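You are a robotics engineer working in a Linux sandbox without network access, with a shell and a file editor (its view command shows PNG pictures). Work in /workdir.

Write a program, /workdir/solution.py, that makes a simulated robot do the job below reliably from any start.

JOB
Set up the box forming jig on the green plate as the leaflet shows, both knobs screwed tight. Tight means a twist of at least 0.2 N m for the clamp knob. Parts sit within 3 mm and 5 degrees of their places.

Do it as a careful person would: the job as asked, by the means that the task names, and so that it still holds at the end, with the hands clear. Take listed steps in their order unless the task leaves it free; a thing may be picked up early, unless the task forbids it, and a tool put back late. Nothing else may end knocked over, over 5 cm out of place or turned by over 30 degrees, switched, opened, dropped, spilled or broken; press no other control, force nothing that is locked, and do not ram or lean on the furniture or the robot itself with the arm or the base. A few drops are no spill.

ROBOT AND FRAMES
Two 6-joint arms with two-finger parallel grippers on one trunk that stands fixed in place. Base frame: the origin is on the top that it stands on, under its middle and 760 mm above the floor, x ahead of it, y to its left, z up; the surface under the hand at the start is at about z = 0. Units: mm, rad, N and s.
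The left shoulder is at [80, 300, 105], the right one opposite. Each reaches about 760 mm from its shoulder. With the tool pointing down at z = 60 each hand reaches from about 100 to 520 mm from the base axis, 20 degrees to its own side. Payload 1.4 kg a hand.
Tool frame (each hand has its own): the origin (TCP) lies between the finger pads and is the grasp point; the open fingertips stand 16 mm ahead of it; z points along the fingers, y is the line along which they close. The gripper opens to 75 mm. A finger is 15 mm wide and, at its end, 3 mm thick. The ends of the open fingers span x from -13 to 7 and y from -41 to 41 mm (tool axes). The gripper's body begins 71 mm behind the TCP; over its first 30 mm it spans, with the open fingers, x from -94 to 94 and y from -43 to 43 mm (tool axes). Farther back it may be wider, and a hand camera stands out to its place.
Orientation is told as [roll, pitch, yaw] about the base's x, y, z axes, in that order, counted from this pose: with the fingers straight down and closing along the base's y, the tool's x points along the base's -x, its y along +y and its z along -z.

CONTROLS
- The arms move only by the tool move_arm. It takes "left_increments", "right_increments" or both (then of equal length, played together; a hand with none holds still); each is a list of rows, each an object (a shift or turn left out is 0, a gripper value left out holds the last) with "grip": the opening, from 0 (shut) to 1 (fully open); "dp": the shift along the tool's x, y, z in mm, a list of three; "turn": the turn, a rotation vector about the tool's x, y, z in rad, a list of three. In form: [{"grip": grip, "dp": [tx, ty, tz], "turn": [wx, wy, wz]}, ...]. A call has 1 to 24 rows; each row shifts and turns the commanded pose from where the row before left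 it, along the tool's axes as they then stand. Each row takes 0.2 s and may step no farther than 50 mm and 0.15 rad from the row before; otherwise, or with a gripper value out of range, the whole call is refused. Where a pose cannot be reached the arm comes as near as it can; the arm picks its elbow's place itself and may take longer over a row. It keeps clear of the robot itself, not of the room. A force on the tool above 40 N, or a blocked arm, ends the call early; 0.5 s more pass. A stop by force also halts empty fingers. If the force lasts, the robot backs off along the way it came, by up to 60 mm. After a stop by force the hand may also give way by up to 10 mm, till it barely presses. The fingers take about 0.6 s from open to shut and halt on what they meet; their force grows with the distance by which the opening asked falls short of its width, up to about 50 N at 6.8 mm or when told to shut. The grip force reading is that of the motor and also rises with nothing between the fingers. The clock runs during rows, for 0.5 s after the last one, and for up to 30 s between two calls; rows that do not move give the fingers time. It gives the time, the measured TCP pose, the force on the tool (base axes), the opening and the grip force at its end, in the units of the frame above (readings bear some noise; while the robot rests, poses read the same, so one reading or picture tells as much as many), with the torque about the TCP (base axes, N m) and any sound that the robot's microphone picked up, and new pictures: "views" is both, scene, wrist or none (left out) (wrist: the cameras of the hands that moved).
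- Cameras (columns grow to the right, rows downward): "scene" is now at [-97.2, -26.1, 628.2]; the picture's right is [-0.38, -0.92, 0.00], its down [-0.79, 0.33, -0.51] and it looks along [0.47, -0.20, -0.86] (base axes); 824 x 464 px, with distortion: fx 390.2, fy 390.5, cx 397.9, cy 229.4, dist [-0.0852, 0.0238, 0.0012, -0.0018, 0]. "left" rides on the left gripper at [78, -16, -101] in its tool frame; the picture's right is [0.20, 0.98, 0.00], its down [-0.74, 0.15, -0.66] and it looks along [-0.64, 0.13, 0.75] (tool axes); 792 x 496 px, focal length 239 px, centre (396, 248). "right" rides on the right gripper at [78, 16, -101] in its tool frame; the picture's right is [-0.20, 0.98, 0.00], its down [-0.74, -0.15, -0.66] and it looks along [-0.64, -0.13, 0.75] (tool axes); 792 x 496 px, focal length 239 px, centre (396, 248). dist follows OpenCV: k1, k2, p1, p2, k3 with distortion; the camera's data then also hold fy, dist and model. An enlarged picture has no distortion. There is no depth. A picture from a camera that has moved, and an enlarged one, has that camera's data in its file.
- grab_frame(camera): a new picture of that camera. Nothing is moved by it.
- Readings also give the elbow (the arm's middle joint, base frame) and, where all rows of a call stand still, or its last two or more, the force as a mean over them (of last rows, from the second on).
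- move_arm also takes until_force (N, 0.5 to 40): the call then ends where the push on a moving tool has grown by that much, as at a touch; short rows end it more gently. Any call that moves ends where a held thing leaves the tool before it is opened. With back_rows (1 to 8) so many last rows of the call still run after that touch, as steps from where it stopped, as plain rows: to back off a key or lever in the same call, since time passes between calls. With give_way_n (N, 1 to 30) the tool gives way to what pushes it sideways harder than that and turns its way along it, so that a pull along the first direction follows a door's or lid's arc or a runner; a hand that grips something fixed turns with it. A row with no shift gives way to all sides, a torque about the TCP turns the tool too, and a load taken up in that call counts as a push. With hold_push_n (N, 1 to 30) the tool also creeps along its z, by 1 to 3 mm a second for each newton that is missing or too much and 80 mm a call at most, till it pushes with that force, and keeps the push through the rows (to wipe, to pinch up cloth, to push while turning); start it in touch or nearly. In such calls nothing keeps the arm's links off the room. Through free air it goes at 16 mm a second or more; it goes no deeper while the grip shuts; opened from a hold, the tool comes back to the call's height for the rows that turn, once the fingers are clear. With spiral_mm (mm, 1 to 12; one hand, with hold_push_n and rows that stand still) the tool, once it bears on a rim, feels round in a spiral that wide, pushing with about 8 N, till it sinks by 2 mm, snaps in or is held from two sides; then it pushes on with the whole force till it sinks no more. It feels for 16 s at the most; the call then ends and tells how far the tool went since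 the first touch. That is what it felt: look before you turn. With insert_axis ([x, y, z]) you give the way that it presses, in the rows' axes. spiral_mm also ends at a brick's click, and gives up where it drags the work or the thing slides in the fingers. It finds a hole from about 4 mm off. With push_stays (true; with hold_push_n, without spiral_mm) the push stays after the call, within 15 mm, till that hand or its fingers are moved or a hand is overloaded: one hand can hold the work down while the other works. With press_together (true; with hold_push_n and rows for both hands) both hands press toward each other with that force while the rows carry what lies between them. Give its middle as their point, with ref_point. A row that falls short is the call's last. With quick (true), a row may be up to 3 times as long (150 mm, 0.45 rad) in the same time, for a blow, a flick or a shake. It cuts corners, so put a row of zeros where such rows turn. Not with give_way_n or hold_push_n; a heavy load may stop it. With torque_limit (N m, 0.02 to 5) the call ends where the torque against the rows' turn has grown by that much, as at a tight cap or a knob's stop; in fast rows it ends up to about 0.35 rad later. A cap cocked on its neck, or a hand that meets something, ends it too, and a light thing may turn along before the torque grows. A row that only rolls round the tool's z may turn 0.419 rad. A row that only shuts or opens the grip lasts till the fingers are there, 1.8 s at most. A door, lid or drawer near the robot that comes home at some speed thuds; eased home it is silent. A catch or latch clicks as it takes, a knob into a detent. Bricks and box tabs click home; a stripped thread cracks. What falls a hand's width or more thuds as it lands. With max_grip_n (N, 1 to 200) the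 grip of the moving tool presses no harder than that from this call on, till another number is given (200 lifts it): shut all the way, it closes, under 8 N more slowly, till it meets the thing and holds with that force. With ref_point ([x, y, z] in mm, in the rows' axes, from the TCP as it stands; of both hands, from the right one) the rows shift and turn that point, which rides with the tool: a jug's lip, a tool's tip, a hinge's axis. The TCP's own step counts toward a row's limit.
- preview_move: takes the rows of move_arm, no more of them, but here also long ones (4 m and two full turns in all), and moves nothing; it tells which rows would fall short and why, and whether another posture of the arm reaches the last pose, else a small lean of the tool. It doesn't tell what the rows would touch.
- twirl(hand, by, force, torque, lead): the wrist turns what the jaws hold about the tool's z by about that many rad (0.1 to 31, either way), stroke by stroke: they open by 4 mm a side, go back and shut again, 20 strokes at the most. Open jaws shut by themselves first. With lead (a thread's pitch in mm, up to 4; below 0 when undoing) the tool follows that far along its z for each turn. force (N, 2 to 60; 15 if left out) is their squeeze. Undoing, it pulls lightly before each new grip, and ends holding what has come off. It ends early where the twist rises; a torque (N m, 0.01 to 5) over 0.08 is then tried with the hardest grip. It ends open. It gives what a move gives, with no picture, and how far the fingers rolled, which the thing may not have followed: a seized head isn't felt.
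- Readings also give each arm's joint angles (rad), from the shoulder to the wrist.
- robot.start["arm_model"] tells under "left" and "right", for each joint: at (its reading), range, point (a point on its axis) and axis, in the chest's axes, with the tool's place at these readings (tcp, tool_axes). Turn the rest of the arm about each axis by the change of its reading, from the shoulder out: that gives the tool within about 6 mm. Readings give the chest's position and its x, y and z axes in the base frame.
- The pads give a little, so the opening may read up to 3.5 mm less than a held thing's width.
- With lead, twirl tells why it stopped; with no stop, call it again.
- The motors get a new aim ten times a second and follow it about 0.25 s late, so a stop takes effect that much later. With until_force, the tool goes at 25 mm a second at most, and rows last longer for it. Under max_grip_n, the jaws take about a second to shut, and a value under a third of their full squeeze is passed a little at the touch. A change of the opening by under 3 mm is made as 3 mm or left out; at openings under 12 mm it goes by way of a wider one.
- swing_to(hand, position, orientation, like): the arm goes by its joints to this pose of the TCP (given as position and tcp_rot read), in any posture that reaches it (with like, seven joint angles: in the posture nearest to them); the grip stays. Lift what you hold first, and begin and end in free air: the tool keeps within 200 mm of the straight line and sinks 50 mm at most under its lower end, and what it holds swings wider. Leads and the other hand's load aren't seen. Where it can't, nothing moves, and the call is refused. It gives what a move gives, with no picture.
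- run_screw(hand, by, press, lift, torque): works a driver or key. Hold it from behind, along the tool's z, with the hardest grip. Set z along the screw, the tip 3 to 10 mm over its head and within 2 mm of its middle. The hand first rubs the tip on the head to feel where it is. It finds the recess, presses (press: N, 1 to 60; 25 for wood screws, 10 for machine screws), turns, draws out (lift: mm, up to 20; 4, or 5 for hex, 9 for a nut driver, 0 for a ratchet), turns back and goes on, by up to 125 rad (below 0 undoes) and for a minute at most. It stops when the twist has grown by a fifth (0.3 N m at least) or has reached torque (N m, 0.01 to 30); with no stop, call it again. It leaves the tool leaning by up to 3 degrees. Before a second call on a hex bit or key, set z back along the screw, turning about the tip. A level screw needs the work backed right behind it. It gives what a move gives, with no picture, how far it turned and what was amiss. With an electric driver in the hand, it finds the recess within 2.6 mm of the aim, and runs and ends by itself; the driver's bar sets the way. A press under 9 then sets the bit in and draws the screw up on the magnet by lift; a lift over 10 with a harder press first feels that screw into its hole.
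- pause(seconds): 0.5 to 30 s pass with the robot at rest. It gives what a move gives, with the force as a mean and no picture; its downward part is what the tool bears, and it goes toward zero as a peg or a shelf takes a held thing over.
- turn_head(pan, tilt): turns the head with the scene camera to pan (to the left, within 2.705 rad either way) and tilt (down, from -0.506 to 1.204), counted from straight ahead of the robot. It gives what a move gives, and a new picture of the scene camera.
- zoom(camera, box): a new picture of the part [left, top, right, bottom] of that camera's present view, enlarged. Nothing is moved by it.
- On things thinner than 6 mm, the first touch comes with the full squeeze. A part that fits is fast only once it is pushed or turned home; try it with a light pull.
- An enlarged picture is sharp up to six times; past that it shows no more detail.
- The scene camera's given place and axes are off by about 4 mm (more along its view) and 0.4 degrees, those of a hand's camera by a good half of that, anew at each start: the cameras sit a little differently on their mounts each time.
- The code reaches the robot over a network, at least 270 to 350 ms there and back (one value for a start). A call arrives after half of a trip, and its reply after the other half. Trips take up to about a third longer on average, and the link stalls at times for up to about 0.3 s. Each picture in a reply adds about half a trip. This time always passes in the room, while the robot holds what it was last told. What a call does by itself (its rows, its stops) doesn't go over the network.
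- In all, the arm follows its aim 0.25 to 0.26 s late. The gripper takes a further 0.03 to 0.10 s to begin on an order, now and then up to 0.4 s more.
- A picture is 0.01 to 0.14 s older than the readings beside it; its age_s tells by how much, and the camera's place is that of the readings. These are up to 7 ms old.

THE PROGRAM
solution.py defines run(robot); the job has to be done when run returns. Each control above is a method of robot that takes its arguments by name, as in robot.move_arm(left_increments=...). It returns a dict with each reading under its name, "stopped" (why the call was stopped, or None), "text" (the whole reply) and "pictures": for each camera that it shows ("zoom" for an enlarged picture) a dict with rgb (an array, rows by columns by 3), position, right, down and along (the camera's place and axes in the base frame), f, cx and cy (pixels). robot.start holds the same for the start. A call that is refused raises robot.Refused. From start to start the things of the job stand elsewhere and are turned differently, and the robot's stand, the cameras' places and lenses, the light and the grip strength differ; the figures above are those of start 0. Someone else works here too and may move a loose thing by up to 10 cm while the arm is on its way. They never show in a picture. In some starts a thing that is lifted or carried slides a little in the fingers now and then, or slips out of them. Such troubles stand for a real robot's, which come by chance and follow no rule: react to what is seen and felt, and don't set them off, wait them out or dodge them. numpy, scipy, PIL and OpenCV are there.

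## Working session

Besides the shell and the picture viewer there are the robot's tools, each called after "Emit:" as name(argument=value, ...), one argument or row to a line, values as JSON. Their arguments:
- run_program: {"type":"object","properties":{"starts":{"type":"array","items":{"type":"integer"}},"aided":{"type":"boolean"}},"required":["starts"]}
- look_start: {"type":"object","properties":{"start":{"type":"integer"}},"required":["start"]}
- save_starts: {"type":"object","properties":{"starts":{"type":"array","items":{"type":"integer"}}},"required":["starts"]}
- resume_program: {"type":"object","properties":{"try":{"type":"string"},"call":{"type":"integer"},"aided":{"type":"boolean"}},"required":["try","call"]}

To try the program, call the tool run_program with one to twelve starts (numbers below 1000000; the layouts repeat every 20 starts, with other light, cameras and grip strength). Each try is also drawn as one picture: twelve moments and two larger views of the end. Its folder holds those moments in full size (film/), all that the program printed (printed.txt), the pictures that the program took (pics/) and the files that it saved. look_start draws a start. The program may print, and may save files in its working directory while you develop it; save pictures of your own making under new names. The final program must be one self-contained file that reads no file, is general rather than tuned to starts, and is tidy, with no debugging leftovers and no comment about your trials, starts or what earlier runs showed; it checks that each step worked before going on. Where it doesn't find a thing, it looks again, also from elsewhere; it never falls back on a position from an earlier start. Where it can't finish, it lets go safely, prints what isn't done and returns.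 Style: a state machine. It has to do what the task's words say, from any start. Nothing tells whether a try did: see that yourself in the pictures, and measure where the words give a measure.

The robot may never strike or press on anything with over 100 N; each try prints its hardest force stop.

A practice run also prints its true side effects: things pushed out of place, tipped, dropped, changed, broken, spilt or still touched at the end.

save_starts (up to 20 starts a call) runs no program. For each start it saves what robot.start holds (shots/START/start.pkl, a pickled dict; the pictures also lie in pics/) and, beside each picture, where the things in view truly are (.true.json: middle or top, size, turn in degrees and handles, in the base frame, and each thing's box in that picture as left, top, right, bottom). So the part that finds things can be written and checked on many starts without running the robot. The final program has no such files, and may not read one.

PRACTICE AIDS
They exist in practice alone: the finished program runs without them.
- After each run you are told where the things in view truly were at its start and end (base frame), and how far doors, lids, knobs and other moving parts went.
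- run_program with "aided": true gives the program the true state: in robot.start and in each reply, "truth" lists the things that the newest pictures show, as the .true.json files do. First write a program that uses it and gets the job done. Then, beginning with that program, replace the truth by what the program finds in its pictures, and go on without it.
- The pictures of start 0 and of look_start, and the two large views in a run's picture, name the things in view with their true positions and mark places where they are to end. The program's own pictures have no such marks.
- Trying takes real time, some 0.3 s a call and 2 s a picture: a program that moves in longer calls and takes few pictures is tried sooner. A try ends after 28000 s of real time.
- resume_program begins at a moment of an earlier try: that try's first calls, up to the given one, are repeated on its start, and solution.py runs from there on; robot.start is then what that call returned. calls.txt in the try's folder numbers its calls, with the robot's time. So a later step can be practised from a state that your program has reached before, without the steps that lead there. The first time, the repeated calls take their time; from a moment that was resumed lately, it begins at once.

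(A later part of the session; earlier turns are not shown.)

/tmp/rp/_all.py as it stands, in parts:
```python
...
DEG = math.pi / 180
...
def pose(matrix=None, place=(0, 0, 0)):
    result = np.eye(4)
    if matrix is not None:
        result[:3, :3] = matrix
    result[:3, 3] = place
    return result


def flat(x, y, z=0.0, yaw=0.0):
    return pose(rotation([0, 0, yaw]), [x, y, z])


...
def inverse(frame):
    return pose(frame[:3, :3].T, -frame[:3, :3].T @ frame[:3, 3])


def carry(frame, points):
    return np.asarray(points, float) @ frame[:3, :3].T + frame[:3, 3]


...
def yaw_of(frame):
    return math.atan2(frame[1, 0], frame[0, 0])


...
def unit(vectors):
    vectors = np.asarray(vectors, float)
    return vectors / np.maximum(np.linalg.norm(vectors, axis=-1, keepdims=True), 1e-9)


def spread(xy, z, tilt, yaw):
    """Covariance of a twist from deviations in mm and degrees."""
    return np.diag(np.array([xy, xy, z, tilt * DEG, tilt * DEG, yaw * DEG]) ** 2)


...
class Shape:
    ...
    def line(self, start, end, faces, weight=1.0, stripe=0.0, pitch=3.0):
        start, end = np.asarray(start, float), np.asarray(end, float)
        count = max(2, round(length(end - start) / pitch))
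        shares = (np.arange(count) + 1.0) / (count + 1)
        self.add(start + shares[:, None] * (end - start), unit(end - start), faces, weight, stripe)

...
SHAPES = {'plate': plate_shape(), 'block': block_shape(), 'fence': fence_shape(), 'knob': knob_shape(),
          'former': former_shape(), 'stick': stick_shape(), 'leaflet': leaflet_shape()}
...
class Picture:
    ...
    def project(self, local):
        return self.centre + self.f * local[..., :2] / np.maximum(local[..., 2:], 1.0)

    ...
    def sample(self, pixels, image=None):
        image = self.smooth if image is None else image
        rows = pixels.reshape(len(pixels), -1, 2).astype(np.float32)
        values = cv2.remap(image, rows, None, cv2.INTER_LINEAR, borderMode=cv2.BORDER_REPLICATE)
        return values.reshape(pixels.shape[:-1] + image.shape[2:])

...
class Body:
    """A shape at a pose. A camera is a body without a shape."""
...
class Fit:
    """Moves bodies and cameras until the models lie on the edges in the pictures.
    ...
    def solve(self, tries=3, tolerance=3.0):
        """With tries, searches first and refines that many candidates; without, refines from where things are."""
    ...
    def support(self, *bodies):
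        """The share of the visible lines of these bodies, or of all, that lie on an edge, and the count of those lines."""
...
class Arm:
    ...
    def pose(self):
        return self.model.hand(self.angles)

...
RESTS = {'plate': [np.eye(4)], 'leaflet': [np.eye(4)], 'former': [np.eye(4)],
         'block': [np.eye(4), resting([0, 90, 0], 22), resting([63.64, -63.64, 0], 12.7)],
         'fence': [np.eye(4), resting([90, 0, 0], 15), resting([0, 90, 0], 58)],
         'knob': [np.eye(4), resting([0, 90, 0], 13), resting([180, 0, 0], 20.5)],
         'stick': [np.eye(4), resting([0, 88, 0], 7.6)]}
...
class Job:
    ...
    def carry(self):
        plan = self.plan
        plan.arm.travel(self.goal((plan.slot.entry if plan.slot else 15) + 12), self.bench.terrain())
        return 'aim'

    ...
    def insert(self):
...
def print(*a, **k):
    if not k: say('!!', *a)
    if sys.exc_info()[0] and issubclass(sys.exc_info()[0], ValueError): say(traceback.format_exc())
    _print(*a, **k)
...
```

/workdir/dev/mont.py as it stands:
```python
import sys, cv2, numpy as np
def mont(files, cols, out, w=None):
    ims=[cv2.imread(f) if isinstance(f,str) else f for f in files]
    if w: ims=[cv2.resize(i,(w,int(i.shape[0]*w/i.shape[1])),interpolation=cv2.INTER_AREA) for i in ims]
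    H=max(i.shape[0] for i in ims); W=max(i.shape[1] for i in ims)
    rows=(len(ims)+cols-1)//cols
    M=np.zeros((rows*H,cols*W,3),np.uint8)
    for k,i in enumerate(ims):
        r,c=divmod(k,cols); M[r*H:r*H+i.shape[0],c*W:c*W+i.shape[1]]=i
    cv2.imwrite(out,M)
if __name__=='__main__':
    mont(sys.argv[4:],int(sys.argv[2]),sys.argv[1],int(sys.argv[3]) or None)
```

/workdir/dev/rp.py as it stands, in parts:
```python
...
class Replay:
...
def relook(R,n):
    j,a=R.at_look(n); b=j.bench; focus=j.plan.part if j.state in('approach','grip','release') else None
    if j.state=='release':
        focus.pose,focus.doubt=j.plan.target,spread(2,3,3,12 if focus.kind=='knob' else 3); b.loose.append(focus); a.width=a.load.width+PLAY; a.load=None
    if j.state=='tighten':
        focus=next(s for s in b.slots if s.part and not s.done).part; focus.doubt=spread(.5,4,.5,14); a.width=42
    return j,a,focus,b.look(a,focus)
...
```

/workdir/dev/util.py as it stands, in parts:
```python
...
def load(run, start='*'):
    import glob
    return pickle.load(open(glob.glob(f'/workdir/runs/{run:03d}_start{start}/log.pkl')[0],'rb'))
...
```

```bash
cd /workdir && sed -n 80,104p runs/018_start42/log.txt | cut -c1-260; echo; sed -n 82,104p runs/018_start51/log.txt | cut -c1-260; echo;  sed -n 1,3p runs/018_start44/log.txt | cut -c1-600; sed -n 54,64p runs/018_start44/log.txt | cut -c1-360; python3 - <<'E'
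import cv2,sys
sys.path.insert(0,'dev')
from mont import mont
f=lambda p,b: cv2.imread(p)[b[1]:b[3],b[0]:b[2]]
mont([f('runs/018_start42/v166.jpg',(400,200,1200,760)),f('runs/018_start51/v169.jpg',(400,200,1200,760)),f('runs/018_start44/v087.jpg',(400,200,1200,760)),f('runs/018_start47/v147.jpg',(400,200,1200,760))],2,'out/a.png')
E
```

```text
  height -0.1 [0.7, -2.8, -0.5]
#134 t=221 release
  v137 0.3s plate 0.72/250 C [ 0.6  0.3 -0.  -0.   0.1  0.1] focus 0.84/139 at [ 216.7 -160.     7.6] tilt 0.8 seat [ 0.3 -1.  -0.4 -0.5 -0.6  0.1] 
#137 t=224 choose
== fence right cost 5.6 w 30 steep 15 from [396.   81.8   7.9] to [ 358.5 -159.3    8. ] slot 0.2s
#137 t=224 approach
  v143 0.2s plate 0.83/3 C [ 0.8  0.7  0.3  0.1 -0.1 -0. ] focus 0.71/145 at [395.1  81.7   9.7] tilt 1.1 
  = fence right cost 5.0 w 30 steep 16 from [395.1  81.7   9.7] to [ 358.5 -159.3    8. ] slot 0.5s
#143 t=244 grip
  v145 0.2s plate 0.85/0 C [ 0.6  0.1 -0.3 -0.  -0.  -0.1] focus 0.72/145 at [395.7  81.8   8.9] tilt 1.2 
#150 t=252 carry
#151 t=255 aim
  v152 0.3s plate 0.80/230 C [ 0.4 -0.1  0.7  0.2  0.1 -0. ] held 0.73/101 slip [ 0.7  0.2 -1.3  0.   0.4  0.1] off [-1.5  0.1 40.8 -0.9  0.5 -0.1] 
  v159 0.3s plate 0.82/217 C [ 0.1  0.9  0.4  0.2 -0.   0.1] held 0.74/101 slip [ 0.2 -0.  -0.6  0.1  0.2 -0. ] off [ 0.8  0.5 33.1 -0.  -0.1 -0.1] 
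#159 t=262 insert
  height -0.8 [5.6, 0.2, 1.3]
#163 t=268 release
  v166 0.4s plate 0.82/252 C [ 0.2 -0.   0.   0.2  0.  -0. ] focus 0.75/140 at [ 357.7 -164.6   12.4] tilt 1.7 seat [-0.8 -5.2  4.4 -1.7  0.  -0.4] 
!! Setback in state release: the fence does not sit in its place
#166 t=271 recover
#168 t=275 survey
  s174 3.5s plate [ 283.9 -158.6   -0. ] -90.1 | former [ 371. -476.    5.] t0 q0.75 | stick [ 211. -457.    3.] t0 q0.63 | fence [ 339. -152.   29.] t6 q0.66 | knob [ 207. -345.    7.] t0 q0.71 | knob [ 207. -397.    7.] t0 q0.68 
  seated 0.69/372 0.72/151 0.82/125 0.82/117 0.80/134 0.83/157
#174 t=284 choose
== fence right cost 2.6 w 30 steep 6 from [ 338.7 -151.8   29. ] to [ 354.9 -158.8    8. ] slot 0.2s

  height -0.3 [1.6, 0.5, 5.1]
#138 t=213 release
  v141 0.3s plate 0.77/240 C [-0.4  0.3  0.   0.   0.1  0. ] focus 0.77/139 at [ 171.3 -146.7    8.9] tilt 0.8 seat [ 0.9 -0.5  0.9 -0.3 -0.7 -0.1] 
#141 t=216 choose
== fence right cost 3.2 w 30 steep 31 from [394.2  90.6   7.8] to [ 311.7 -160.2    8. ] slot 0.2s
#141 t=216 approach
  v144 0.2s plate 0.00/0 C [ 0.2 -0.1  0.1  0.  -0.  -0. ] focus 0.72/145 at [395.   89.9   8.5] tilt 1.0 
  = fence right cost 3.0 w 30 steep 31 from [395.   89.9   8.5] to [ 311.7 -160.2    8. ] slot 0.4s
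#144 t=221 grip
  v147 0.2s plate 0.00/0 C [ 0.   0.1  0.4  0.  -0.  -0. ] focus 0.71/145 at [395.1  89.9   9.3] tilt 1.1 
#153 t=232 carry
#154 t=234 aim
  v155 0.3s plate 0.81/224 C [ 0.6  0.1  0.2  0.3 -0.1  0. ] held 0.73/110 slip [-0.1  0.3  0.3 -0.1  0.5 -0. ] off [-2.   2.  41.5 -0.3 -0.1 -0.1] 
  v162 0.3s plate 0.80/217 C [-0.2  0.5  0.2  0.2 -0.1  0.2] held 0.73/110 slip [-0.2  0.4  0.4  0.1  0.4 -0.3] off [ 0.1 -0.4 34.4 -0.1 -0.1 -0. ] 
#162 t=241 insert
  height -0.4 [0.2, -0.8, 0.7]
#166 t=248 release
  v169 0.4s plate 0.81/223 C [-0.3  0.2 -0.1  0.1 -0.   0.1] focus 0.75/139 at [ 310.9 -162.7   10.4] tilt 1.1 seat [-0.8 -2.6  2.4 -1.  -0.4 -0.3] 
!! Setback in state release: the fence does not sit in its place
#169 t=251 recover
#171 t=254 survey
  s177 3.6s plate [ 238.6 -148.6   -0. ] -95.9 | former [ 331. -387.    3.] t1 q0.74 | stick [ 212. -442.    3.] t0 q0.69 | fence [ 307. -154.   11.] t2 q0.71 | knob [ 210. -333.    6.] t0 q0.70 | knob [ 210. -385.    7.] t0 q0.68 
  seated 0.71/391 0.74/151 0.82/134 0.79/117 0.79/140 0.85/150

#0 t=0 survey
  s6 5.3s plate [243.4 -63.9   0. ] 9.0 | former [ 394. -300.    4.] t0 q0.69 | stick [ 215. -346.    3.] t0 q0.68 | block [206. 254.   6.] t2 q0.75 | block [179. 142.   8.] t12 q0.75 | block [261. 140.   6.] t0 q0.73 | block [283. 245.   7.] t1 q0.71 | fence [343. 191.   6.] t2 q0.76 | fence [396. 192.   5.] t2 q0.75 | knob [ 238. -282.    7.] t0 q0.74 | knob [ 211. -236.    8.] t0 q0.73 
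#6 t=11 calibrate
== block left cost 3.3 w 18 steep 30 from [283.4 245.2   8.4] to [ 337.4 -101.7    8. ] slot 0.2s
#84 t=161 approach
  v87 0.5s plate 0.58/166 C [ 0.6  0.4  0.2 -0.1 -0.   0.1] focus 0.06/108 at [283.4 245.2   8.4] tilt 0.5 LOW block:0.06/108
  s87 5.9s plate [243.4 -63.9   0. ] 9.0 MISSING block
!! Setback in state approach: the block is not where it was
#87 t=168 recover
#89 t=177 survey
  s95 3.4s plate [242.  -62.3   0. ] 8.9 | former [ 393. -298.    4.] t0 q0.70 | stick [ 212. -343.    4.] t0 q0.65 | block [244. 178.   7.] t2 q0.71 | fence [342. 194.   6.] t3 q0.76 | fence [395. 193.   6.] t2 q0.66 | knob [ 237. -281.    7.] t0 q0.74 | knob [ 210. -234.    7.] t0 q0.73 
  seated 0.78/536 0.82/125 0.83/117 0.77/140
#95 t=186 choose
== block right cost 1.9 w 44 steep 17 from [243.6 177.6   7.5] to [ 336.  -100.2    8. ] slot 0.2s
```

View /workdir/out/a.png

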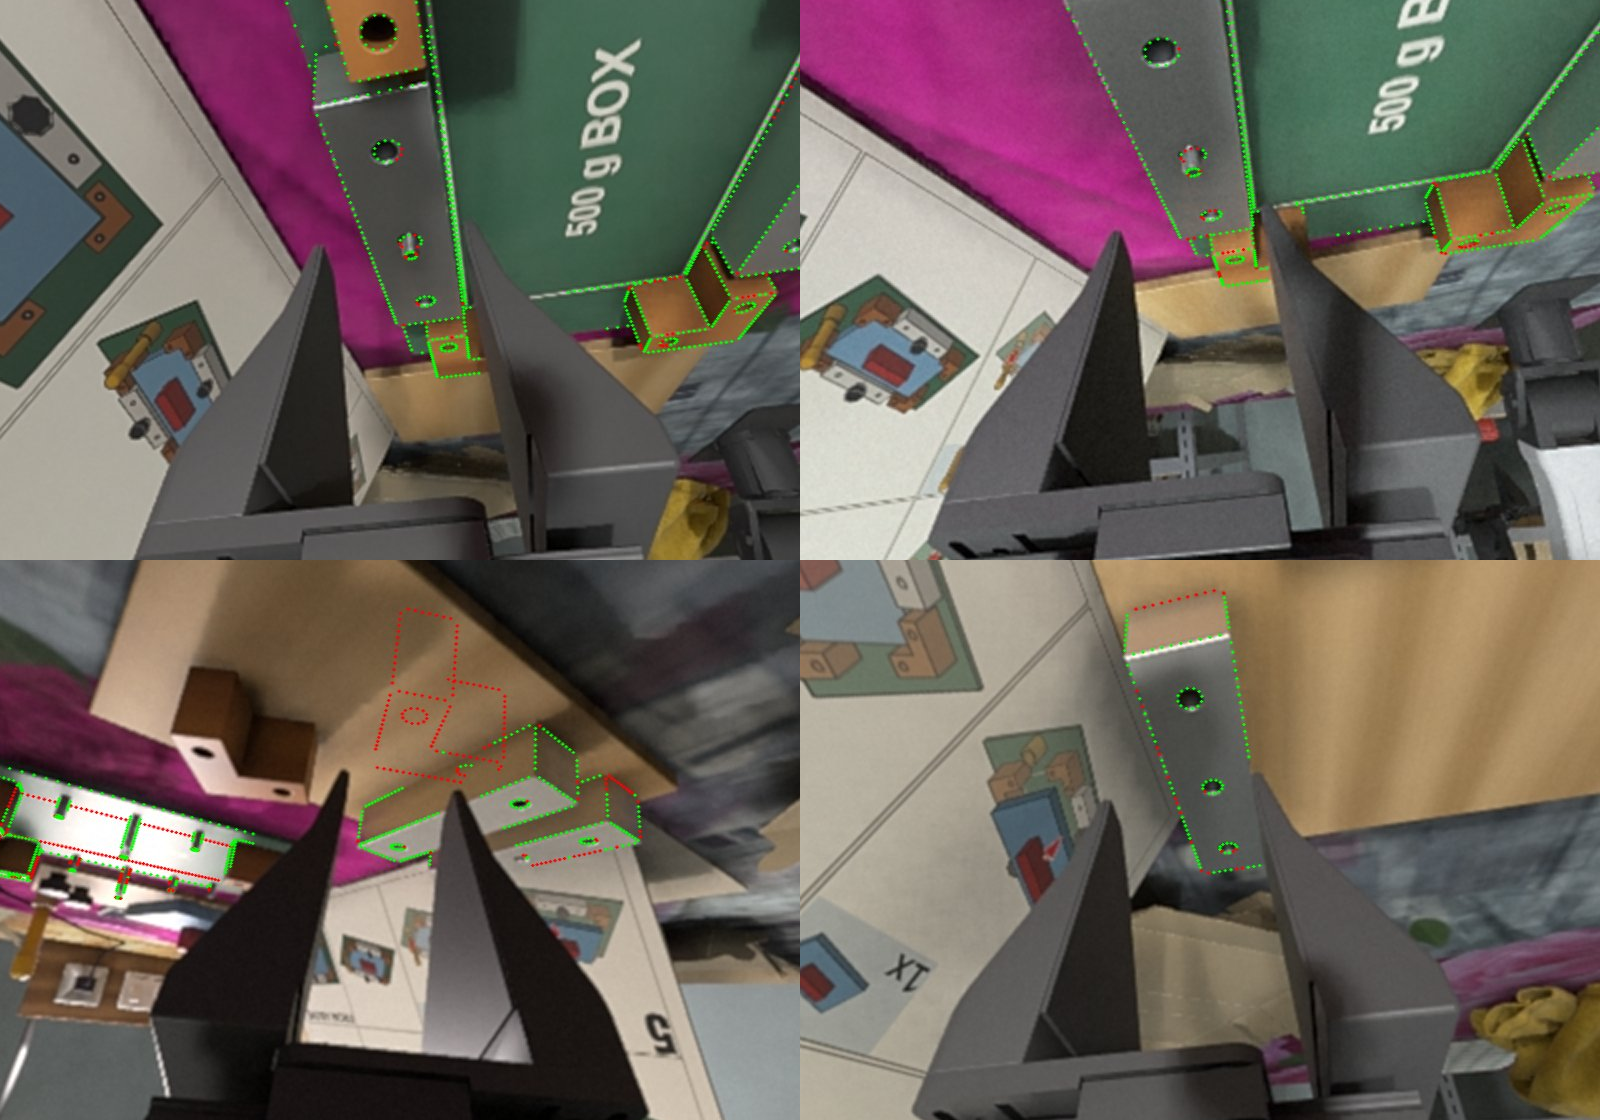

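```bash
cd /workdir && for s in 42 43 44 47 50 51 53; do echo "--- $s"; awk '/== stick/{f=1} f' runs/018_start$s/log.txt | grep -v "^#.*\(aim\|carry\|grip\|approach\|insert\|choose\)$" | cut -c1-210 | sed 's/plate [0-9./]* C \[[^]]*\]//' | head -13; done
```

```text
--- 42
== stick right cost 0.7 w 20.5 steep 14 from [ 205.2 -451.     8.3] to [ 283.6 -282.2    8. ] slot 0.2s
  v463 0.7s  focus 0.72/194 at [ 203.9 -451.3   10.4] tilt 0.0 
  = stick right cost 0.5 w 20.5 steep 15 from [ 203.9 -451.3   10.4] to [ 283.6 -282.2    8. ] slot 1.1s
  v466 0.6s  focus 0.70/196 at [ 203.6 -451.4   10.2] tilt 0.0 
  v473 0.6s  held 0.84/75 slip [-0.3  0.1  1.8  0.6 -1.  -0.4] off [ 2.  -2.4 37.3 -0.9 -0.2  0.1] 
  v479 0.6s  held 0.83/75 slip [-0.3  0.2  1.5  0.5 -0.8 -0.4] off [-0.4  1.  28.5  0.3  0.2  0.2] 
  height 0.0 [1.6, 0.0, 5.2]
#482 t=890 release
  v486 0.6s  focus 0.76/164 at [ 283.8 -282.     8.3] tilt 0.0 seat [ 0.3  0.2  0.3 -0.   0.   0. ] 
#486 t=893 inspect
  s491 0.2s plate [ 286.3 -157.4    0. ] -90.1 
  seated 0.56/137 0.77/130 0.79/117 0.82/117 0.81/131 0.79/140 0.78/123 0.62/75 0.68/79 0.74/132 0.71/80
#491 t=900 finish
--- 43
== stick right cost 0.6 w 20.5 steep 15 from [ 219.5 -362.5   10.5] to [142.6 -74.3   8. ] slot 0.3s
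  v445 0.6s  focus 0.75/192 at [ 213.9 -359.5   11.6] tilt 0.0 
  = stick right cost 0.5 w 20.5 steep 15 from [ 213.9 -359.5   11.6] to [142.6 -74.3   8. ] slot 1.0s
  v448 0.5s  focus 0.72/196 at [ 213.6 -358.7   11.3] tilt 0.0 
  v456 0.8s  held 0.82/77 slip [ 0.2  0.1  2.3  0.4  1.5 -0.3] off [ 0.8 -2.1 37.2 -1.2  1.1  0.1] 
  v461 0.7s  held 0.82/77 slip [ 0.3  0.2  2.1  0.3  1.6 -0.3] off [-0.5  0.4 28.   0.2  0.3 -0.2] 
  height 0.6 [0.3, 0.2, 4.3]
#464 t=941 release
  v468 0.8s  focus 0.78/168 at [141.1 -74.6  10.5] tilt 0.0 seat [-1.5 -0.3  2.5 -0.  -0.  -0. ] 
#468 t=944 inspect
  s474 0.2s plate [267.2 -66.4   0. ] -176.5 
  seated 0.78/135 0.75/140 0.76/131 0.80/108 0.84/117 0.81/128 0.80/141 0.61/79 0.74/78 0.77/146 0.72/76
#474 t=954 finish
--- 44
== stick right cost 0.5 w 20.5 steep 14 from [ 208.3 -343.3    9.4] to [364.1 -43.2   8. ] slot 0.3s
  v460 0.6s  focus 0.70/194 at [ 207.1 -341.9   11.9] tilt 0.0 
  = stick right cost 0.5 w 20.5 steep 15 from [ 207.1 -341.9   11.9] to [364.1 -43.2   8. ] slot 1.0s
  v463 0.5s  focus 0.69/196 at [ 206.9 -342.1   11.7] tilt 0.0 
  v471 0.5s  held 0.81/90 slip [ 3.5  0.8  7.3 -0.1  0.4  0.1] off [ 4.1 -5.8 27.4 -1.1 -0.2 -0.7] 
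  v475 0.6s  held 0.83/81 slip [ 3.9  0.8  6.7 -0.1 -0.2  0. ] off [ 0.2  0.2 28.8  0.3 -0.2  0.1] 
  height 26.0 [-4.2, -3.9, 4.7]
#477 t=943 retry
  v484 0.6s  held 0.79/80 slip [ 4.3  1.   3.8 -0.1 -0.3 -0. ] off [-0.7 -1.2 31.5  0.  -0.   0.1] 
  v491 0.6s  held 0.79/80 slip [ 4.3  1.   3.9 -0.  -0.3 -0. ] off [ 0.6 -0.9 29.1 -0.1 -0.  -0. ] 
  height 4.4 [-0.4, 0.5, 7.3]
#495 t=964 retry
  v501 0.6s  held 0.81/81 slip [ 4.2  1.1  3.6 -0.   2.7 -0.1] off [-0.6 -3.5 31.6 -2.7  0.1  0.4] 
--- 47
== stick right cost 0.7 w 20.5 steep 13 from [ 215.4 -447.9    8. ] to [ 290.6 -279.4    8. ] slot 0.3s
  v486 0.7s  focus 0.69/192 at [ 211.8 -447.5   10.8] tilt 0.0 
  = stick right cost 0.5 w 20.5 steep 15 from [ 211.8 -447.5   10.8] to [ 290.6 -279.4    8. ] slot 1.1s
  v489 0.6s  focus 0.70/196 at [ 210.8 -447.6   10.9] tilt 0.0 
  v497 0.5s  held 0.81/76 slip [-0.6  0.3  1.9 -0.4  0.7  0.3] off [ 2.5  1.7 38.   1.   0.  -0.3] 
  v502 0.5s  held 0.83/76 slip [-0.   0.2  1.7 -0.4 -1.3  0.3] off [ 2.2 -2.3 28.2 -1.7 -1.5  0.3] 
  v507 0.5s  held 0.82/76 slip [ 0.1  0.2  1.8 -0.3 -1.6  0.2] off [ 0.3  0.2 28.5 -0.4 -0.1  0.1] 
  height 1.2 [0.3, 0.5, 3.7]
#510 t=1051 release
  v514 0.6s  focus 0.76/162 at [ 289.9 -279.     8.2] tilt 0.0 seat [-0.7  0.4  0.2 -0.   0.   0. ] 
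#514 t=1054 inspect
  s519 0.2s plate [ 289.6 -154.    -0. ] -90.0 
  seated 0.56/135 0.79/128 0.79/117 0.83/117 0.81/132 0.77/140 0.79/122 0.56/76 0.69/79 0.73/132 0.73/80
--- 50
== stick right cost 0.6 w 20.5 steep 15 from [ 208.6 -446.8   10.8] to [ 364.2 -106.2    8. ] slot 0.2s
  v480 0.5s  focus 0.79/184 at [ 215.9 -449.4    8.5] tilt 5.4 
  = stick right cost 0.7 w 20.5 steep 20 from [ 215.9 -449.4    8.5] to [ 364.2 -106.2    8. ] slot 0.8s
  v484 0.4s  focus 0.79/196 at [ 216.5 -449.6   10. ] tilt 5.9 
  v493 0.4s  held 0.82/75 slip [ 0.   0.4  0.1 -0.3  5.3  0.2] off [-6.8 -3.1 37.8 -0.6  5.2  0. ] 
  v501 0.5s  held 0.84/75 slip [ 0.2  0.5 -0.1 -0.   4.3 -0.1] off [ 1.7 -0.4 29.5 -0.3 -1.2  0.2] 
  v509 0.5s  held 0.83/75 slip [ 0.2  0.5 -0.   0.   4.5 -0.1] off [-0.5 -0.1 29.5  0.   0.1 -0.1] 
  height 1.6 [1.2, 0.6, 4.7]
#512 t=950 release
  v516 0.5s  focus 0.83/164 at [ 362.4 -106.9    9.5] tilt 0.0 seat [-1.9 -0.8  1.5 -0.  -0.  -0. ] 
#516 t=952 inspect
  s521 0.2s plate [ 243.5 -129.     0. ] 11.5 
  seated 0.77/141 0.79/122 0.80/134 0.80/136 0.77/125 0.80/122 0.76/142 0.65/79 0.56/74 0.79/119 0.79/82
--- 51
== stick right cost 0.8 w 20.5 steep 14 from [ 206.4 -439.1   10. ] to [ 225.9 -271.5    8. ] slot 0.3s
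  v476 0.5s  focus 0.76/184 at [ 209.4 -440.7    7.5] tilt 0.0 
  = stick right cost 0.6 w 20.5 steep 15 from [ 209.4 -440.7    7.5] to [ 225.9 -271.5    8. ] slot 0.9s
  v479 0.5s  focus 0.77/194 at [ 208.4 -440.2    8.8] tilt 0.0 
  v486 0.7s  held 0.83/79 slip [ 2.  -0.6 -0.9 -0.6  1.5  0.6] off [-3.4  3.4 40.4  0.6  1.4 -0.5] 
  v490 0.6s  held 0.76/77 slip [ 2.4 -0.4  0.   0.3 -2.5 -0.3] off [ 7.2 -0.5 28.4 -0.5 -4.2  0.7] 
  v495 0.7s  held 0.82/80 slip [ 2.2 -0.5 -0.9 -0.6  1.6  0.6] off [-8.5  0.5 29.6  0.3  4.6 -0.4] 
  v503 0.7s  held 0.82/80 slip [ 2.  -0.5 -0.7 -0.6  1.5  0.5] off [ 0.8 -0.4 28.1  0.  -0.  -0.1] 
  height 23.2 [-1.2, -0.3, 11.9]
#505 t=895 retry
  v511 0.7s  held 0.83/82 slip [ 2.7 -0.1 -2.   0.4  2.9 -0.4] off [-5.6 -3.5 31.2 -1.8  1.5  0.5] 
  v516 0.6s  held 0.82/82 slip [ 2.7 -0.1 -2.1  0.5  2.8 -0.4] off [-0.1  0.4 28.3  0.1  0.   0. ] 
  height 0.5 [0.2, 0.7, 9.9]
--- 53
== stick right cost 0.5 w 20.5 steep 15 from [ 209.4 -454.7    8.9] to [ 360.3 -147.4    8. ] slot 0.2s
  v450 0.5s  focus 0.72/194 at [ 209.1 -455.5    9.6] tilt 0.0 
  = stick right cost 0.5 w 20.5 steep 15 from [ 209.1 -455.5    9.6] to [ 360.3 -147.4    8. ] slot 1.0s
  v453 0.6s  focus 0.72/196 at [ 209.2 -455.6    9.7] tilt 0.0 
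  v460 0.5s  held 0.84/76 slip [ 0.   0.3  0.8 -0.4  0.5  0.3] off [-1.3  1.5 36.   0.1  0.7  0.3] 
  v468 0.5s  held 0.84/76 slip [ 0.1  0.3  0.8 -0.3  0.3  0.2] off [ 0.1  0.1 29.7 -0.2 -0.4  0.3] 
  height 1.1 [0.2, 0.1, 3.4]
#471 t=940 release
  v475 0.6s  focus 0.83/164 at [ 359.3 -147.8    9.8] tilt 0.0 seat [-0.9 -0.4  1.8  0.  -0.  -0. ] 
#475 t=943 inspect
  s480 0.2s plate [ 238.2 -148.3   -0. ] 1.3 
  seated 0.75/146 0.75/124 0.80/134 0.75/136 0.75/125 0.81/126 0.75/135 0.67/79 0.67/75 0.78/136 0.77/82
#480 t=951 finish
```

```bash
cd /workdir && python3 - <<'E'
import cv2,sys
sys.path.insert(0,'dev')
from mont import mont
f=lambda p,b=(450,0,1150,992): cv2.resize(cv2.imread(p)[b[1]:b[3],b[0]:b[2]],None,fx=.6,fy=.6,interpolation=cv2.INTER_AREA)
mont([f('runs/018_start%s.jpg'%n) for n in('44/v463z','44/v471z','44/v475z','44/v491z','51/v479z','51/v486z','51/v503z','53/v468z')],4,'out/a.png')
E
```

```text
(no output)
```

View /workdir/out/a.png

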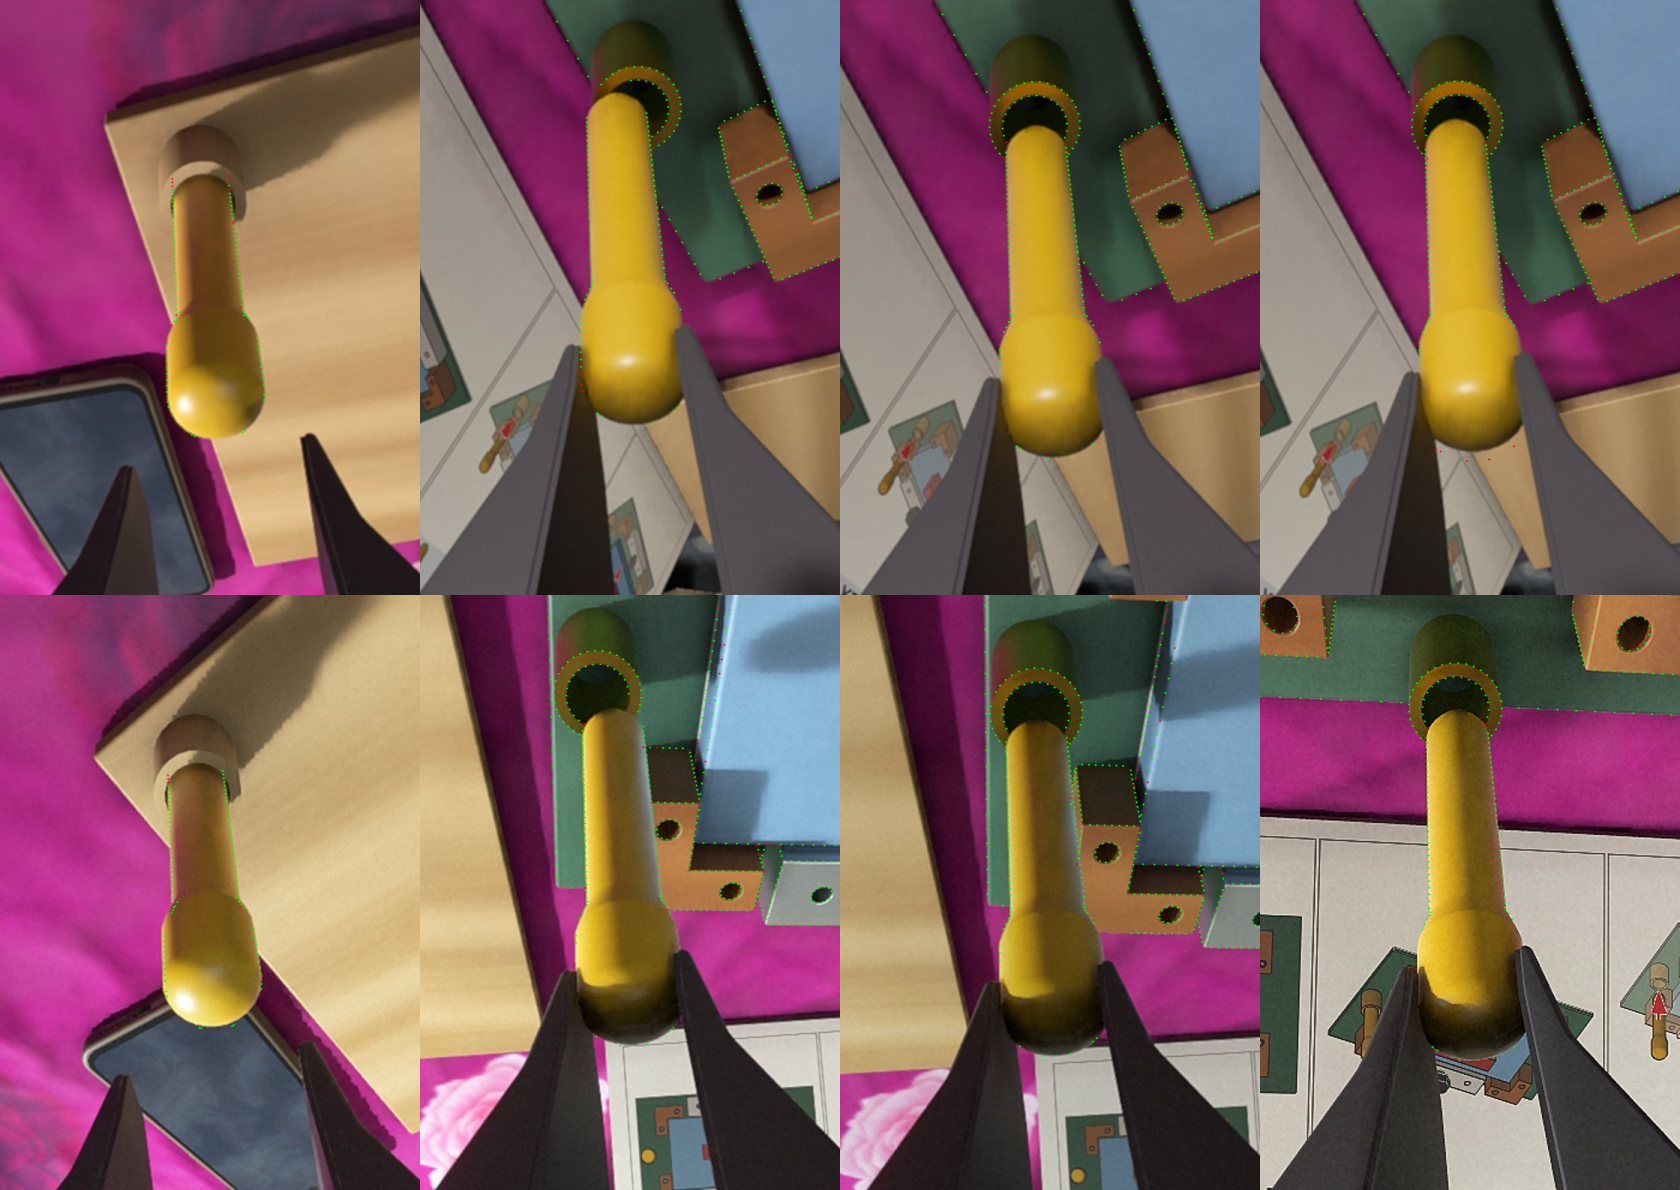

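```bash
cd /workdir && sed -n '221,400p' runs/018_start44/log.txt | cut -c1-200 | sed 's/plate [0-9./]* C \[[^]]*\]//' | grep -v "^#.*\(aim\|choose\)$" | head -90
```

```text
!! Setback in state retry: the stick does not go in
#566 t=1049 recover
#567 t=1050 carry
  v570 0.4s  held 0.81/84 slip [ 5.5  0.9  5.3  0.4  4.6 -0.6] off [ 1.3  0.8 24.2 -0.3 -2.4  0.5] 
  v578 0.5s  held 0.79/87 slip [ 5.5  0.9  3.7  0.2  9.9 -0.6] off [ 0.5 -0.4 19.9  0.1  3.2 -0.1] 
   #580 move_arm {'right hand out of reach, approached as far as the arm can': "row 1 (row 1: the arm would meet the robot's bo
   #581 move_arm {'right hand out of reach, approached as far as the arm can': "row 1 (row 1: the arm would meet the robot's bo
   #582 move_arm {'right hand out of reach, approached as far as the arm can': "row 1 (row 1: the arm would meet the robot's bo
   #583 move_arm {'right hand out of reach, approached as far as the arm can': "row 1 (row 1: the arm would meet the robot's bo
   #584 move_arm {'right hand out of reach, approached as far as the arm can': "row 1 (row 1: the arm would meet the robot's bo
  v586 0.5s  held 0.80/86 slip [ 5.3  1.   4.6  0.2 10.4 -0.6] off [ 0.5 -0.8 19.3  0.  -0.6  0.2] 
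   #587 move_arm {'right hand out of reach, approached as far as the arm can': "row 1 (row 1: the arm would meet the robot's bo
   #588 move_arm {'right hand out of reach, approached as far as the arm can': "row 1 (row 1: the arm would meet the robot's bo
   #589 move_arm {'right hand out of reach, approached as far as the arm can': "row 1 (row 1: the arm would meet the robot's bo
   #590 move_arm {'right hand out of reach, approached as far as the arm can': "row 1 (row 1: the arm would meet the robot's bo
   #591 move_arm {'right hand out of reach, approached as far as the arm can': "row 1 (row 1: the arm would meet the robot's bo
   #592 move_arm {'right hand out of reach, approached as far as the arm can': "row 1 (row 1: the arm would meet the robot's bo
  v594 0.5s  held 0.80/87 slip [ 5.3  1.   4.8  0.2 10.5 -0.6] off [ 0.3 -1.1 19.   0.  -0.4  0.2] 
   #595 move_arm {'right hand out of reach, approached as far as the arm can': "row 1 (row 1: the arm would meet the robot's bo
   #596 move_arm {'right hand out of reach, approached as far as the arm can': "row 1 (row 1: the arm would meet the robot's bo
   #597 move_arm {'right hand out of reach, approached as far as the arm can': "row 1 (row 1: the arm would meet the robot's bo
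   #598 move_arm {'right hand out of reach, approached as far as the arm can': "row 1 (row 1: the arm would meet the robot's bo
   #599 move_arm {'right hand out of reach, approached as far as the arm can': "row 1 (row 1: the arm would meet the robot's bo
   #600 move_arm {'right hand out of reach, approached as far as the arm can': "row 1 (row 1: the arm would meet the robot's bo
  v602 0.5s  held 0.81/87 slip [ 5.3  1.   4.8  0.2 10.7 -0.6] off [ 0.1 -1.6 18.9 -0.1 -0.3  0.2] 
   #603 move_arm {'right hand out of reach, approached as far as the arm can': "row 1 (row 1: the arm would meet the robot's bo
   #604 move_arm {'right hand out of reach, approached as far as the arm can': "row 1 (row 1: the arm would meet the robot's bo
   #605 move_arm {'right hand out of reach, approached as far as the arm can': "row 1 (row 1: the arm would meet the robot's bo
   #606 move_arm {'right hand out of reach, approached as far as the arm can': "row 1 (row 1: the arm would meet the robot's bo
   #607 move_arm {'right hand out of reach, approached as far as the arm can': "row 1 (row 1: the arm would meet the robot's bo
   #608 move_arm {'right hand out of reach, approached as far as the arm can': "row 1 (row 1: the arm would meet the robot's bo
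#608 t=1094 insert
   #609 move_arm {'right hand out of reach, approached as far as the arm can': "row 2 (row 2: the arm would meet the robot's bo
   #610 move_arm {'right hand out of reach, approached as far as the arm can': "row 2 (row 2: the arm would meet the robot's bo
   #611 move_arm {'right hand out of reach, approached as far as the arm can': "row 2 (row 2: the arm would meet the robot's bo
   #612 move_arm {'right hand out of reach, approached as far as the arm can': "row 2 (row 2: the arm would meet the robot's bo
  height 18.9 [-0.1, 1.1, 12.2]
#612 t=1099 release
  v616 0.6s  focus 0.22/196 at [ 206.9 -342.1   11.7] tilt 0.0 seat [ 0.  0.  0.  0. -0.  0.] LOW stick:0.22/196
!! Setback in state release: the stick is not where it was put
#616 t=1102 recover
#618 t=1106 survey
  s623 1.4s plate [241.9 -60.5   0. ] 9.0 | stick [ 225. -272.    7.] t28 q0.70 
  seated 0.70/181 0.80/106 0.82/117 0.75/140 0.80/124 0.79/132 0.84/128 0.60/76 0.68/76 0.65/150
== stick right cost 1.6 w 20.5 steep 2 from [ 224.6 -271.9    7.1] to [364.  -41.3   8. ] slot 0.3s
#623 t=1111 approach
  v627 0.7s  focus 0.16/200 at [ 224.6 -271.9    7.1] tilt 28.1 LOW stick:0.16/200
  s627 0.7s plate [241.9 -60.5   0. ] 9.0 | stick [ 215. -273.    5.] t0 q0.60 
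== stick right cost 0.5 w 20.5 steep 15 from [ 215.1 -272.8    4.8] to [364.  -41.3   8. ] slot 0.3s
#627 t=1122 approach
  v631 0.8s  focus 0.24/196 at [ 215.1 -272.8    4.8] tilt 0.0 LOW stick:0.24/196
  s631 2.3s plate [241.9 -60.5   0. ] 9.0 | stick [ 213. -267.   12.] t88 q0.64 
#631 t=1128 search
  s637 4.5s plate [241.9 -60.5   0. ] 9.0 | stick [ 225. -277.   14.] t32 q0.59 
== stick right cost 1.8 w 20.5 steep 11 from [ 225.3 -277.    13.9] to [364.  -41.3   8. ] slot 0.2s
#637 t=1139 approach
  v641 0.7s  focus 0.34/196 at [ 225.3 -277.    13.9] tilt 31.8 LOW stick:0.34/196
  s641 2.0s plate [241.9 -60.5   0. ] 9.0 | stick [ 211. -270.   17.] t88 q0.68 
#641 t=1153 search
  s647 4.5s plate [241.9 -60.5   0. ] 9.0 | stick [ 219. -275.   18.] t34 q0.55 
== stick right cost 2.4 w 20.5 steep 8 from [ 218.8 -274.9   17.6] to [364.  -41.3   8. ] slot 0.2s
#647 t=1163 approach
  v651 0.7s  focus 0.37/200 at [ 218.8 -274.9   17.6] tilt 34.1 LOW stick:0.37/200
  s651 2.0s plate [241.9 -60.5   0. ] 9.0 | stick [ 212. -270.   17.] t88 q0.69 
#651 t=1177 search
  s657 4.5s plate [241.9 -60.5   0. ] 9.0 | stick [ 225. -276.   16.] t31 q0.58 
== stick right cost 1.9 w 20.5 steep 12 from [ 224.9 -276.2   15.9] to [364.  -41.3   8. ] slot 0.2s
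#657 t=1187 approach
  v661 0.6s  focus 0.30/196 at [ 224.9 -276.2   15.9] tilt 31.1 LOW stick:0.30/196
  s661 1.6s plate [241.9 -60.5   0. ] 9.0 | stick [ 211. -270.   17.] t88 q0.67 
#661 t=1201 search
  s667 4.7s plate [241.9 -60.5   0. ] 9.0 | stick [ 216. -281.   13.] t88 q0.57 
  s672 0.2s plate [241.9 -60.5   0. ] 9.0 
  v675 0.4s  
  s675 4.3s plate [241.9 -60.5   0. ] 9.0 | stick [ 235. -204.   53.] t121 q0.59 
  v677 0.3s  
  v679 0.1s  
  v681 0.4s  
  v683 0.4s  
  v685 0.1s  
  v689 0.4s  
  v691 0.3s  
  v693 0.1s  
  v695 0.5s  LOW stick:0.18/94
  v697 0.5s  LOW stick:0.08/98
  v699 0.1s  
#699 t=1289 survey
  s704 1.5s plate [245.4 -61.7   0. ] 8.9 | stick [ 224. -271.   12.] t28 q0.70 
  seated 0.79/159 0.82/105 0.84/117 0.74/140 0.79/127 0.82/127 0.82/128 0.58/76 0.69/76 0.79/162
== stick right cost 1.7 w 20.5 steep 9 from [ 224.4 -270.6   11.9] to [367.5 -42.6   8. ] slot 0.3s
```

```bash
cd /workdir && grep -n "robot's bo" runs/018_start44/log.txt | wc -l; python3 - <<'E'
import cv2,sys,pickle
sys.path.insert(0,'dev')
from mont import mont
f=lambda p: cv2.resize(cv2.imread(p),None,fx=.5,fy=.5,interpolation=cv2.INTER_AREA)
mont([f('runs/018_start44/%s.jpg'%n) for n in('v641z','v631z','s641','v616z')],2,'out/a.png')
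with open('runs/018_start44/replies.pkl','rb') as h:
    while True:
        n,name,k,r=pickle.load(h)
        if n in (580,610): print({q:v for q,v in r.items() if q not in('text','pictures') and not q.startswith('left')})
        if n>610: break
E
```

```text
27
{'stopped': None, 't': 1065.6, 'right_position': [206.1, -354.9, 136.6], 'right_tcp_rot': [-0.065, -0.492, 0.009], 'right_ft_force': [0.4, 0.0, 12.7], 'right_wrist_torque': [0.26, 0.02, 0.02], 'right_grip_width': 18.8, 'right_grasp_force': 55.7, 'right_joint angles': [-0.398, -0.756, 0.0, 2.276, 1.14, 1.442, -0.36], 'right_elbow': [-88.1, -237.8, 297.1], 'right hand out of reach, approached as far as the arm can': "row 1 (row 1: the arm would meet the robot's body; short by 6.0 mm and 0.017 rad)", "right joints allow a turn about the tool's z of": [0.0, -1.745], 'chest position': [-0.1, 0.0, 104.7], 'chest axes': [[1.0, 0.0, 0.0001], [0.0, 1.0, -0.0001], [-0.0001, 0.0001, 1.0]], 'head pan, tilt': [-0.298, 1.002]}
{'stopped': None, 't': 1096.2, 'right_position': [206.2, -355.7, 136.6], 'right_tcp_rot': [-0.07, -0.492, 0.01], 'right_ft_force': [-0.5, 2.0, 12.1], 'right_wrist_torque': [0.22, 0.04, -0.01], 'right_grip_width': 18.8, 'right_grasp_force': 55.9, 'right_joint angles': [-0.398, -0.754, 0.0, 2.278, 1.136, 1.447, -0.361], 'right_elbow': [-88.1, -237.8, 297.1], 'right hand out of reach, approached as far as the arm can': "row 2 (row 2: the arm would meet the robot's body; short by 3.0 mm and 0.0 rad)", "right joints allow a turn about the tool's z of": [0.0, -1.745], 'chest position': [-0.1, 0.0, 104.7], 'chest axes': [[1.0, 0.0, 0.0001], [0.0, 1.0, -0.0001], [-0.0001, 0.0001, 1.0]], 'head pan, tilt': [-0.298, 1.002]}
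```

View /workdir/out/a.png

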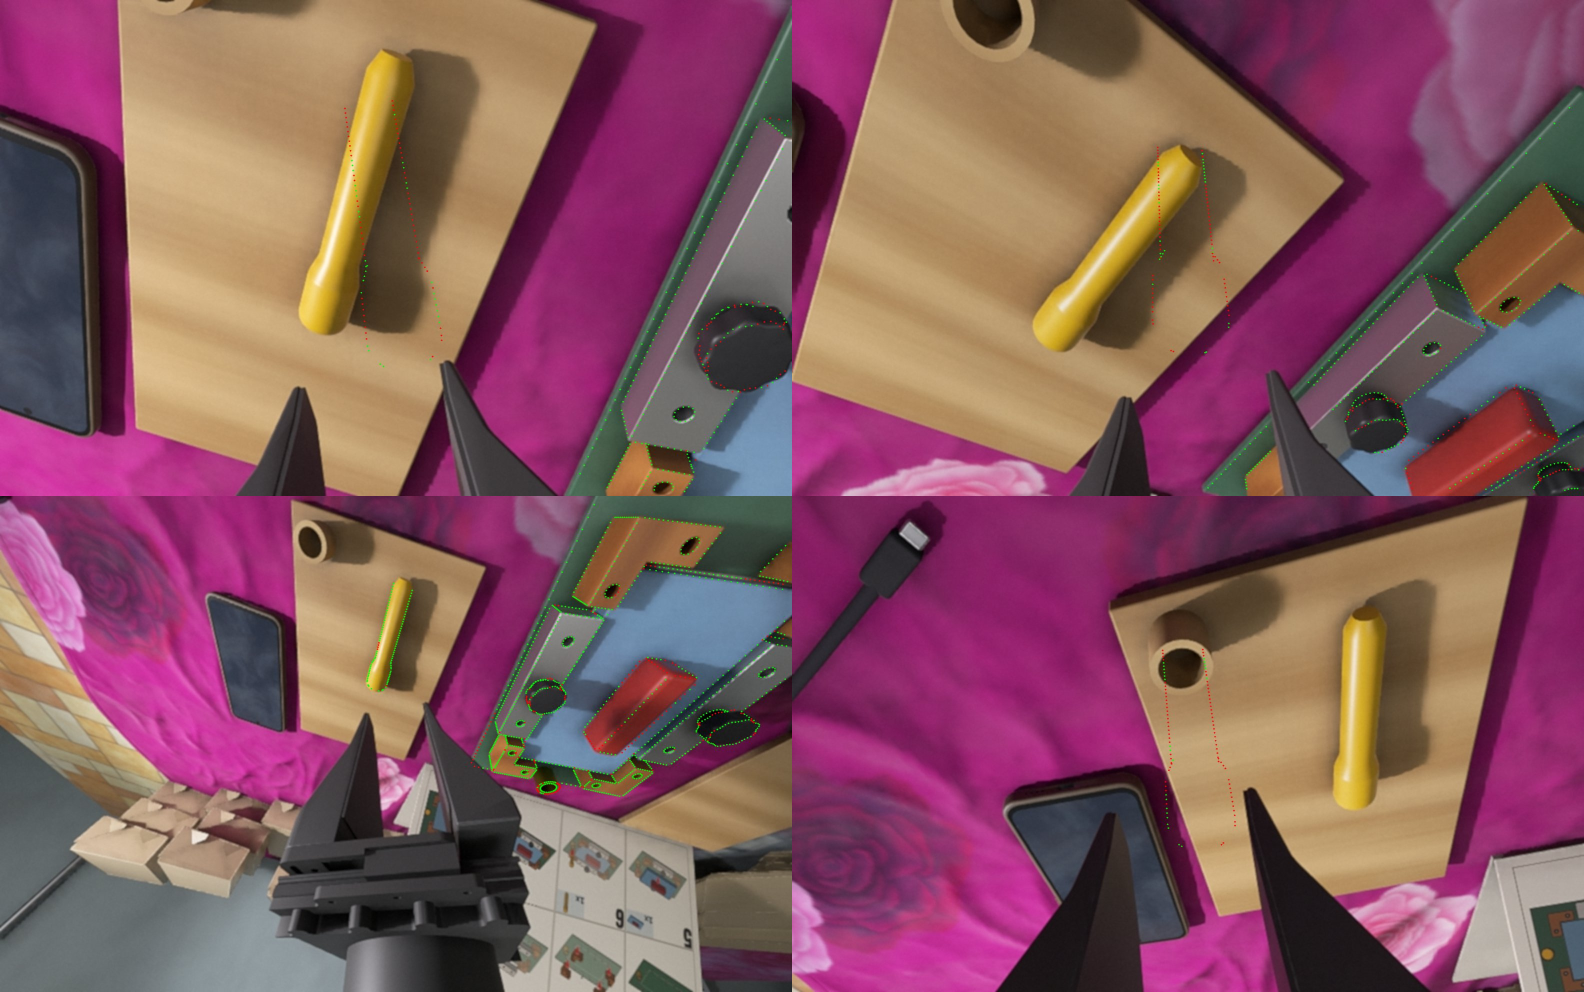

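```bash
cd /workdir && grep -l "robot's bo" runs/*/log.txt; grep -h "^   #" runs/01[678]*/log.txt | cut -c8-70 | sed 's/^[0-9]* //' | sort | uniq -c | sort -rn | head; cat > /tmp/a.py <<'E'
exec(open('/workdir/dev/rp.py').read())
R=Replay('018_start44')
out=[]
for n in (641,631,651,627):
    j,a,focus,V=relook(R,n)
    pic=V.pictures[-1]; cam=V.camera
    best=None
    for yaw in np.arange(-40,40,10):
        b=Body(SHAPES['stick'],flat(214,-272,8,yaw*DEG)@RESTS['stick'][1])
        f=Fit([(pic,cam)],[b],{b:spread(6,0.01,0.01,6)}).solve()
        if best is None or f.score>best[0]: best=(f.score,b.pose,f.support())
    T=best[1]; print(n,T[:3,3],yaw_of(T@inverse(RESTS['stick'][1]))/DEG,best[2],cam.pose[:3,3])
    z=np.arange(-8,112,0.08); r=np.arange(-14,14,0.08)
    ax=T[:3,2]; side=unit(np.cross(ax,cam.pose[:3,3]-T[:3,3]))
    P=T[:3,3]+z[None,:,None]*ax+r[:,None,None]*side
    im=pic.sample(pic.project(carry(inverse(cam.pose),P)),pic.rgb)[...,::-1].copy()
    for zz in range(0,111,10): cv2.line(im,(int((zz+8)/.08),0),(int((zz+8)/.08),20),(255,255,255),1)
    for rr in (-10,-7.5,-5,0,5,7.5,10): cv2.line(im,(0,int((rr+14)/.08)),(60,int((rr+14)/.08)),(255,255,255),1); cv2.line(im,(1440,int((rr+14)/.08)),(1500,int((rr+14)/.08)),(255,255,255),1)
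    out.append(im); print(' view angle at tip/head',[math.degrees(math.acos(ax@unit(cam.pose[:3,3]-carry(T,[0,0,q])))) for q in (0,100)])
mont(out,1,'/workdir/out/a.png')
E
python3 /tmp/a.py
```

```text
runs/018_start44/log.txt
     27 move_arm {'right hand out of reach, approached as far as the a
     16 move_arm stopped in row 4 (right hand): the torque grew by the
      2 move_arm stopped in row 3 (right hand): the torque grew by the
      1 move_arm {'stopped': 'stopped in row 5 (right hand): the held 
      1 move_arm {'stopped': 'stopped in row 3 (right hand): the torqu
      1 move_arm {'stopped': 'stopped in row 21 (right hand): the torq
      1 move_arm stopped in row 10 (right hand): the torque grew by th
641 [ 212.8 -269.7   15.6] -2.594506847254709 (0.7700055175112266, 100.0) [ 172.3 -248.4  237.4]
 view angle at tip/head [98.5572750507598, 120.83462173871311]
631 [ 212.7 -269.6   15.6] -2.8973424732532274 (0.7659680601978744, 97.0) [ 131.3 -341.1  223.3]
 view angle at tip/head [107.4874557681671, 127.33188000261003]
651 [ 212.9 -269.6   15.6] -2.6510748116442957 (0.7660488928039393, 100.0) [ 178.1 -253.4  250.8]
 view angle at tip/head [96.57220227289038, 118.261018840377]
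627 [ 213.  -269.5   15.6] -2.858951167936922 (0.7240267418667211, 100.0) [ 187.5 -289.   236.9]
 view angle at tip/head [94.27620797978778, 117.6243353541558]
```

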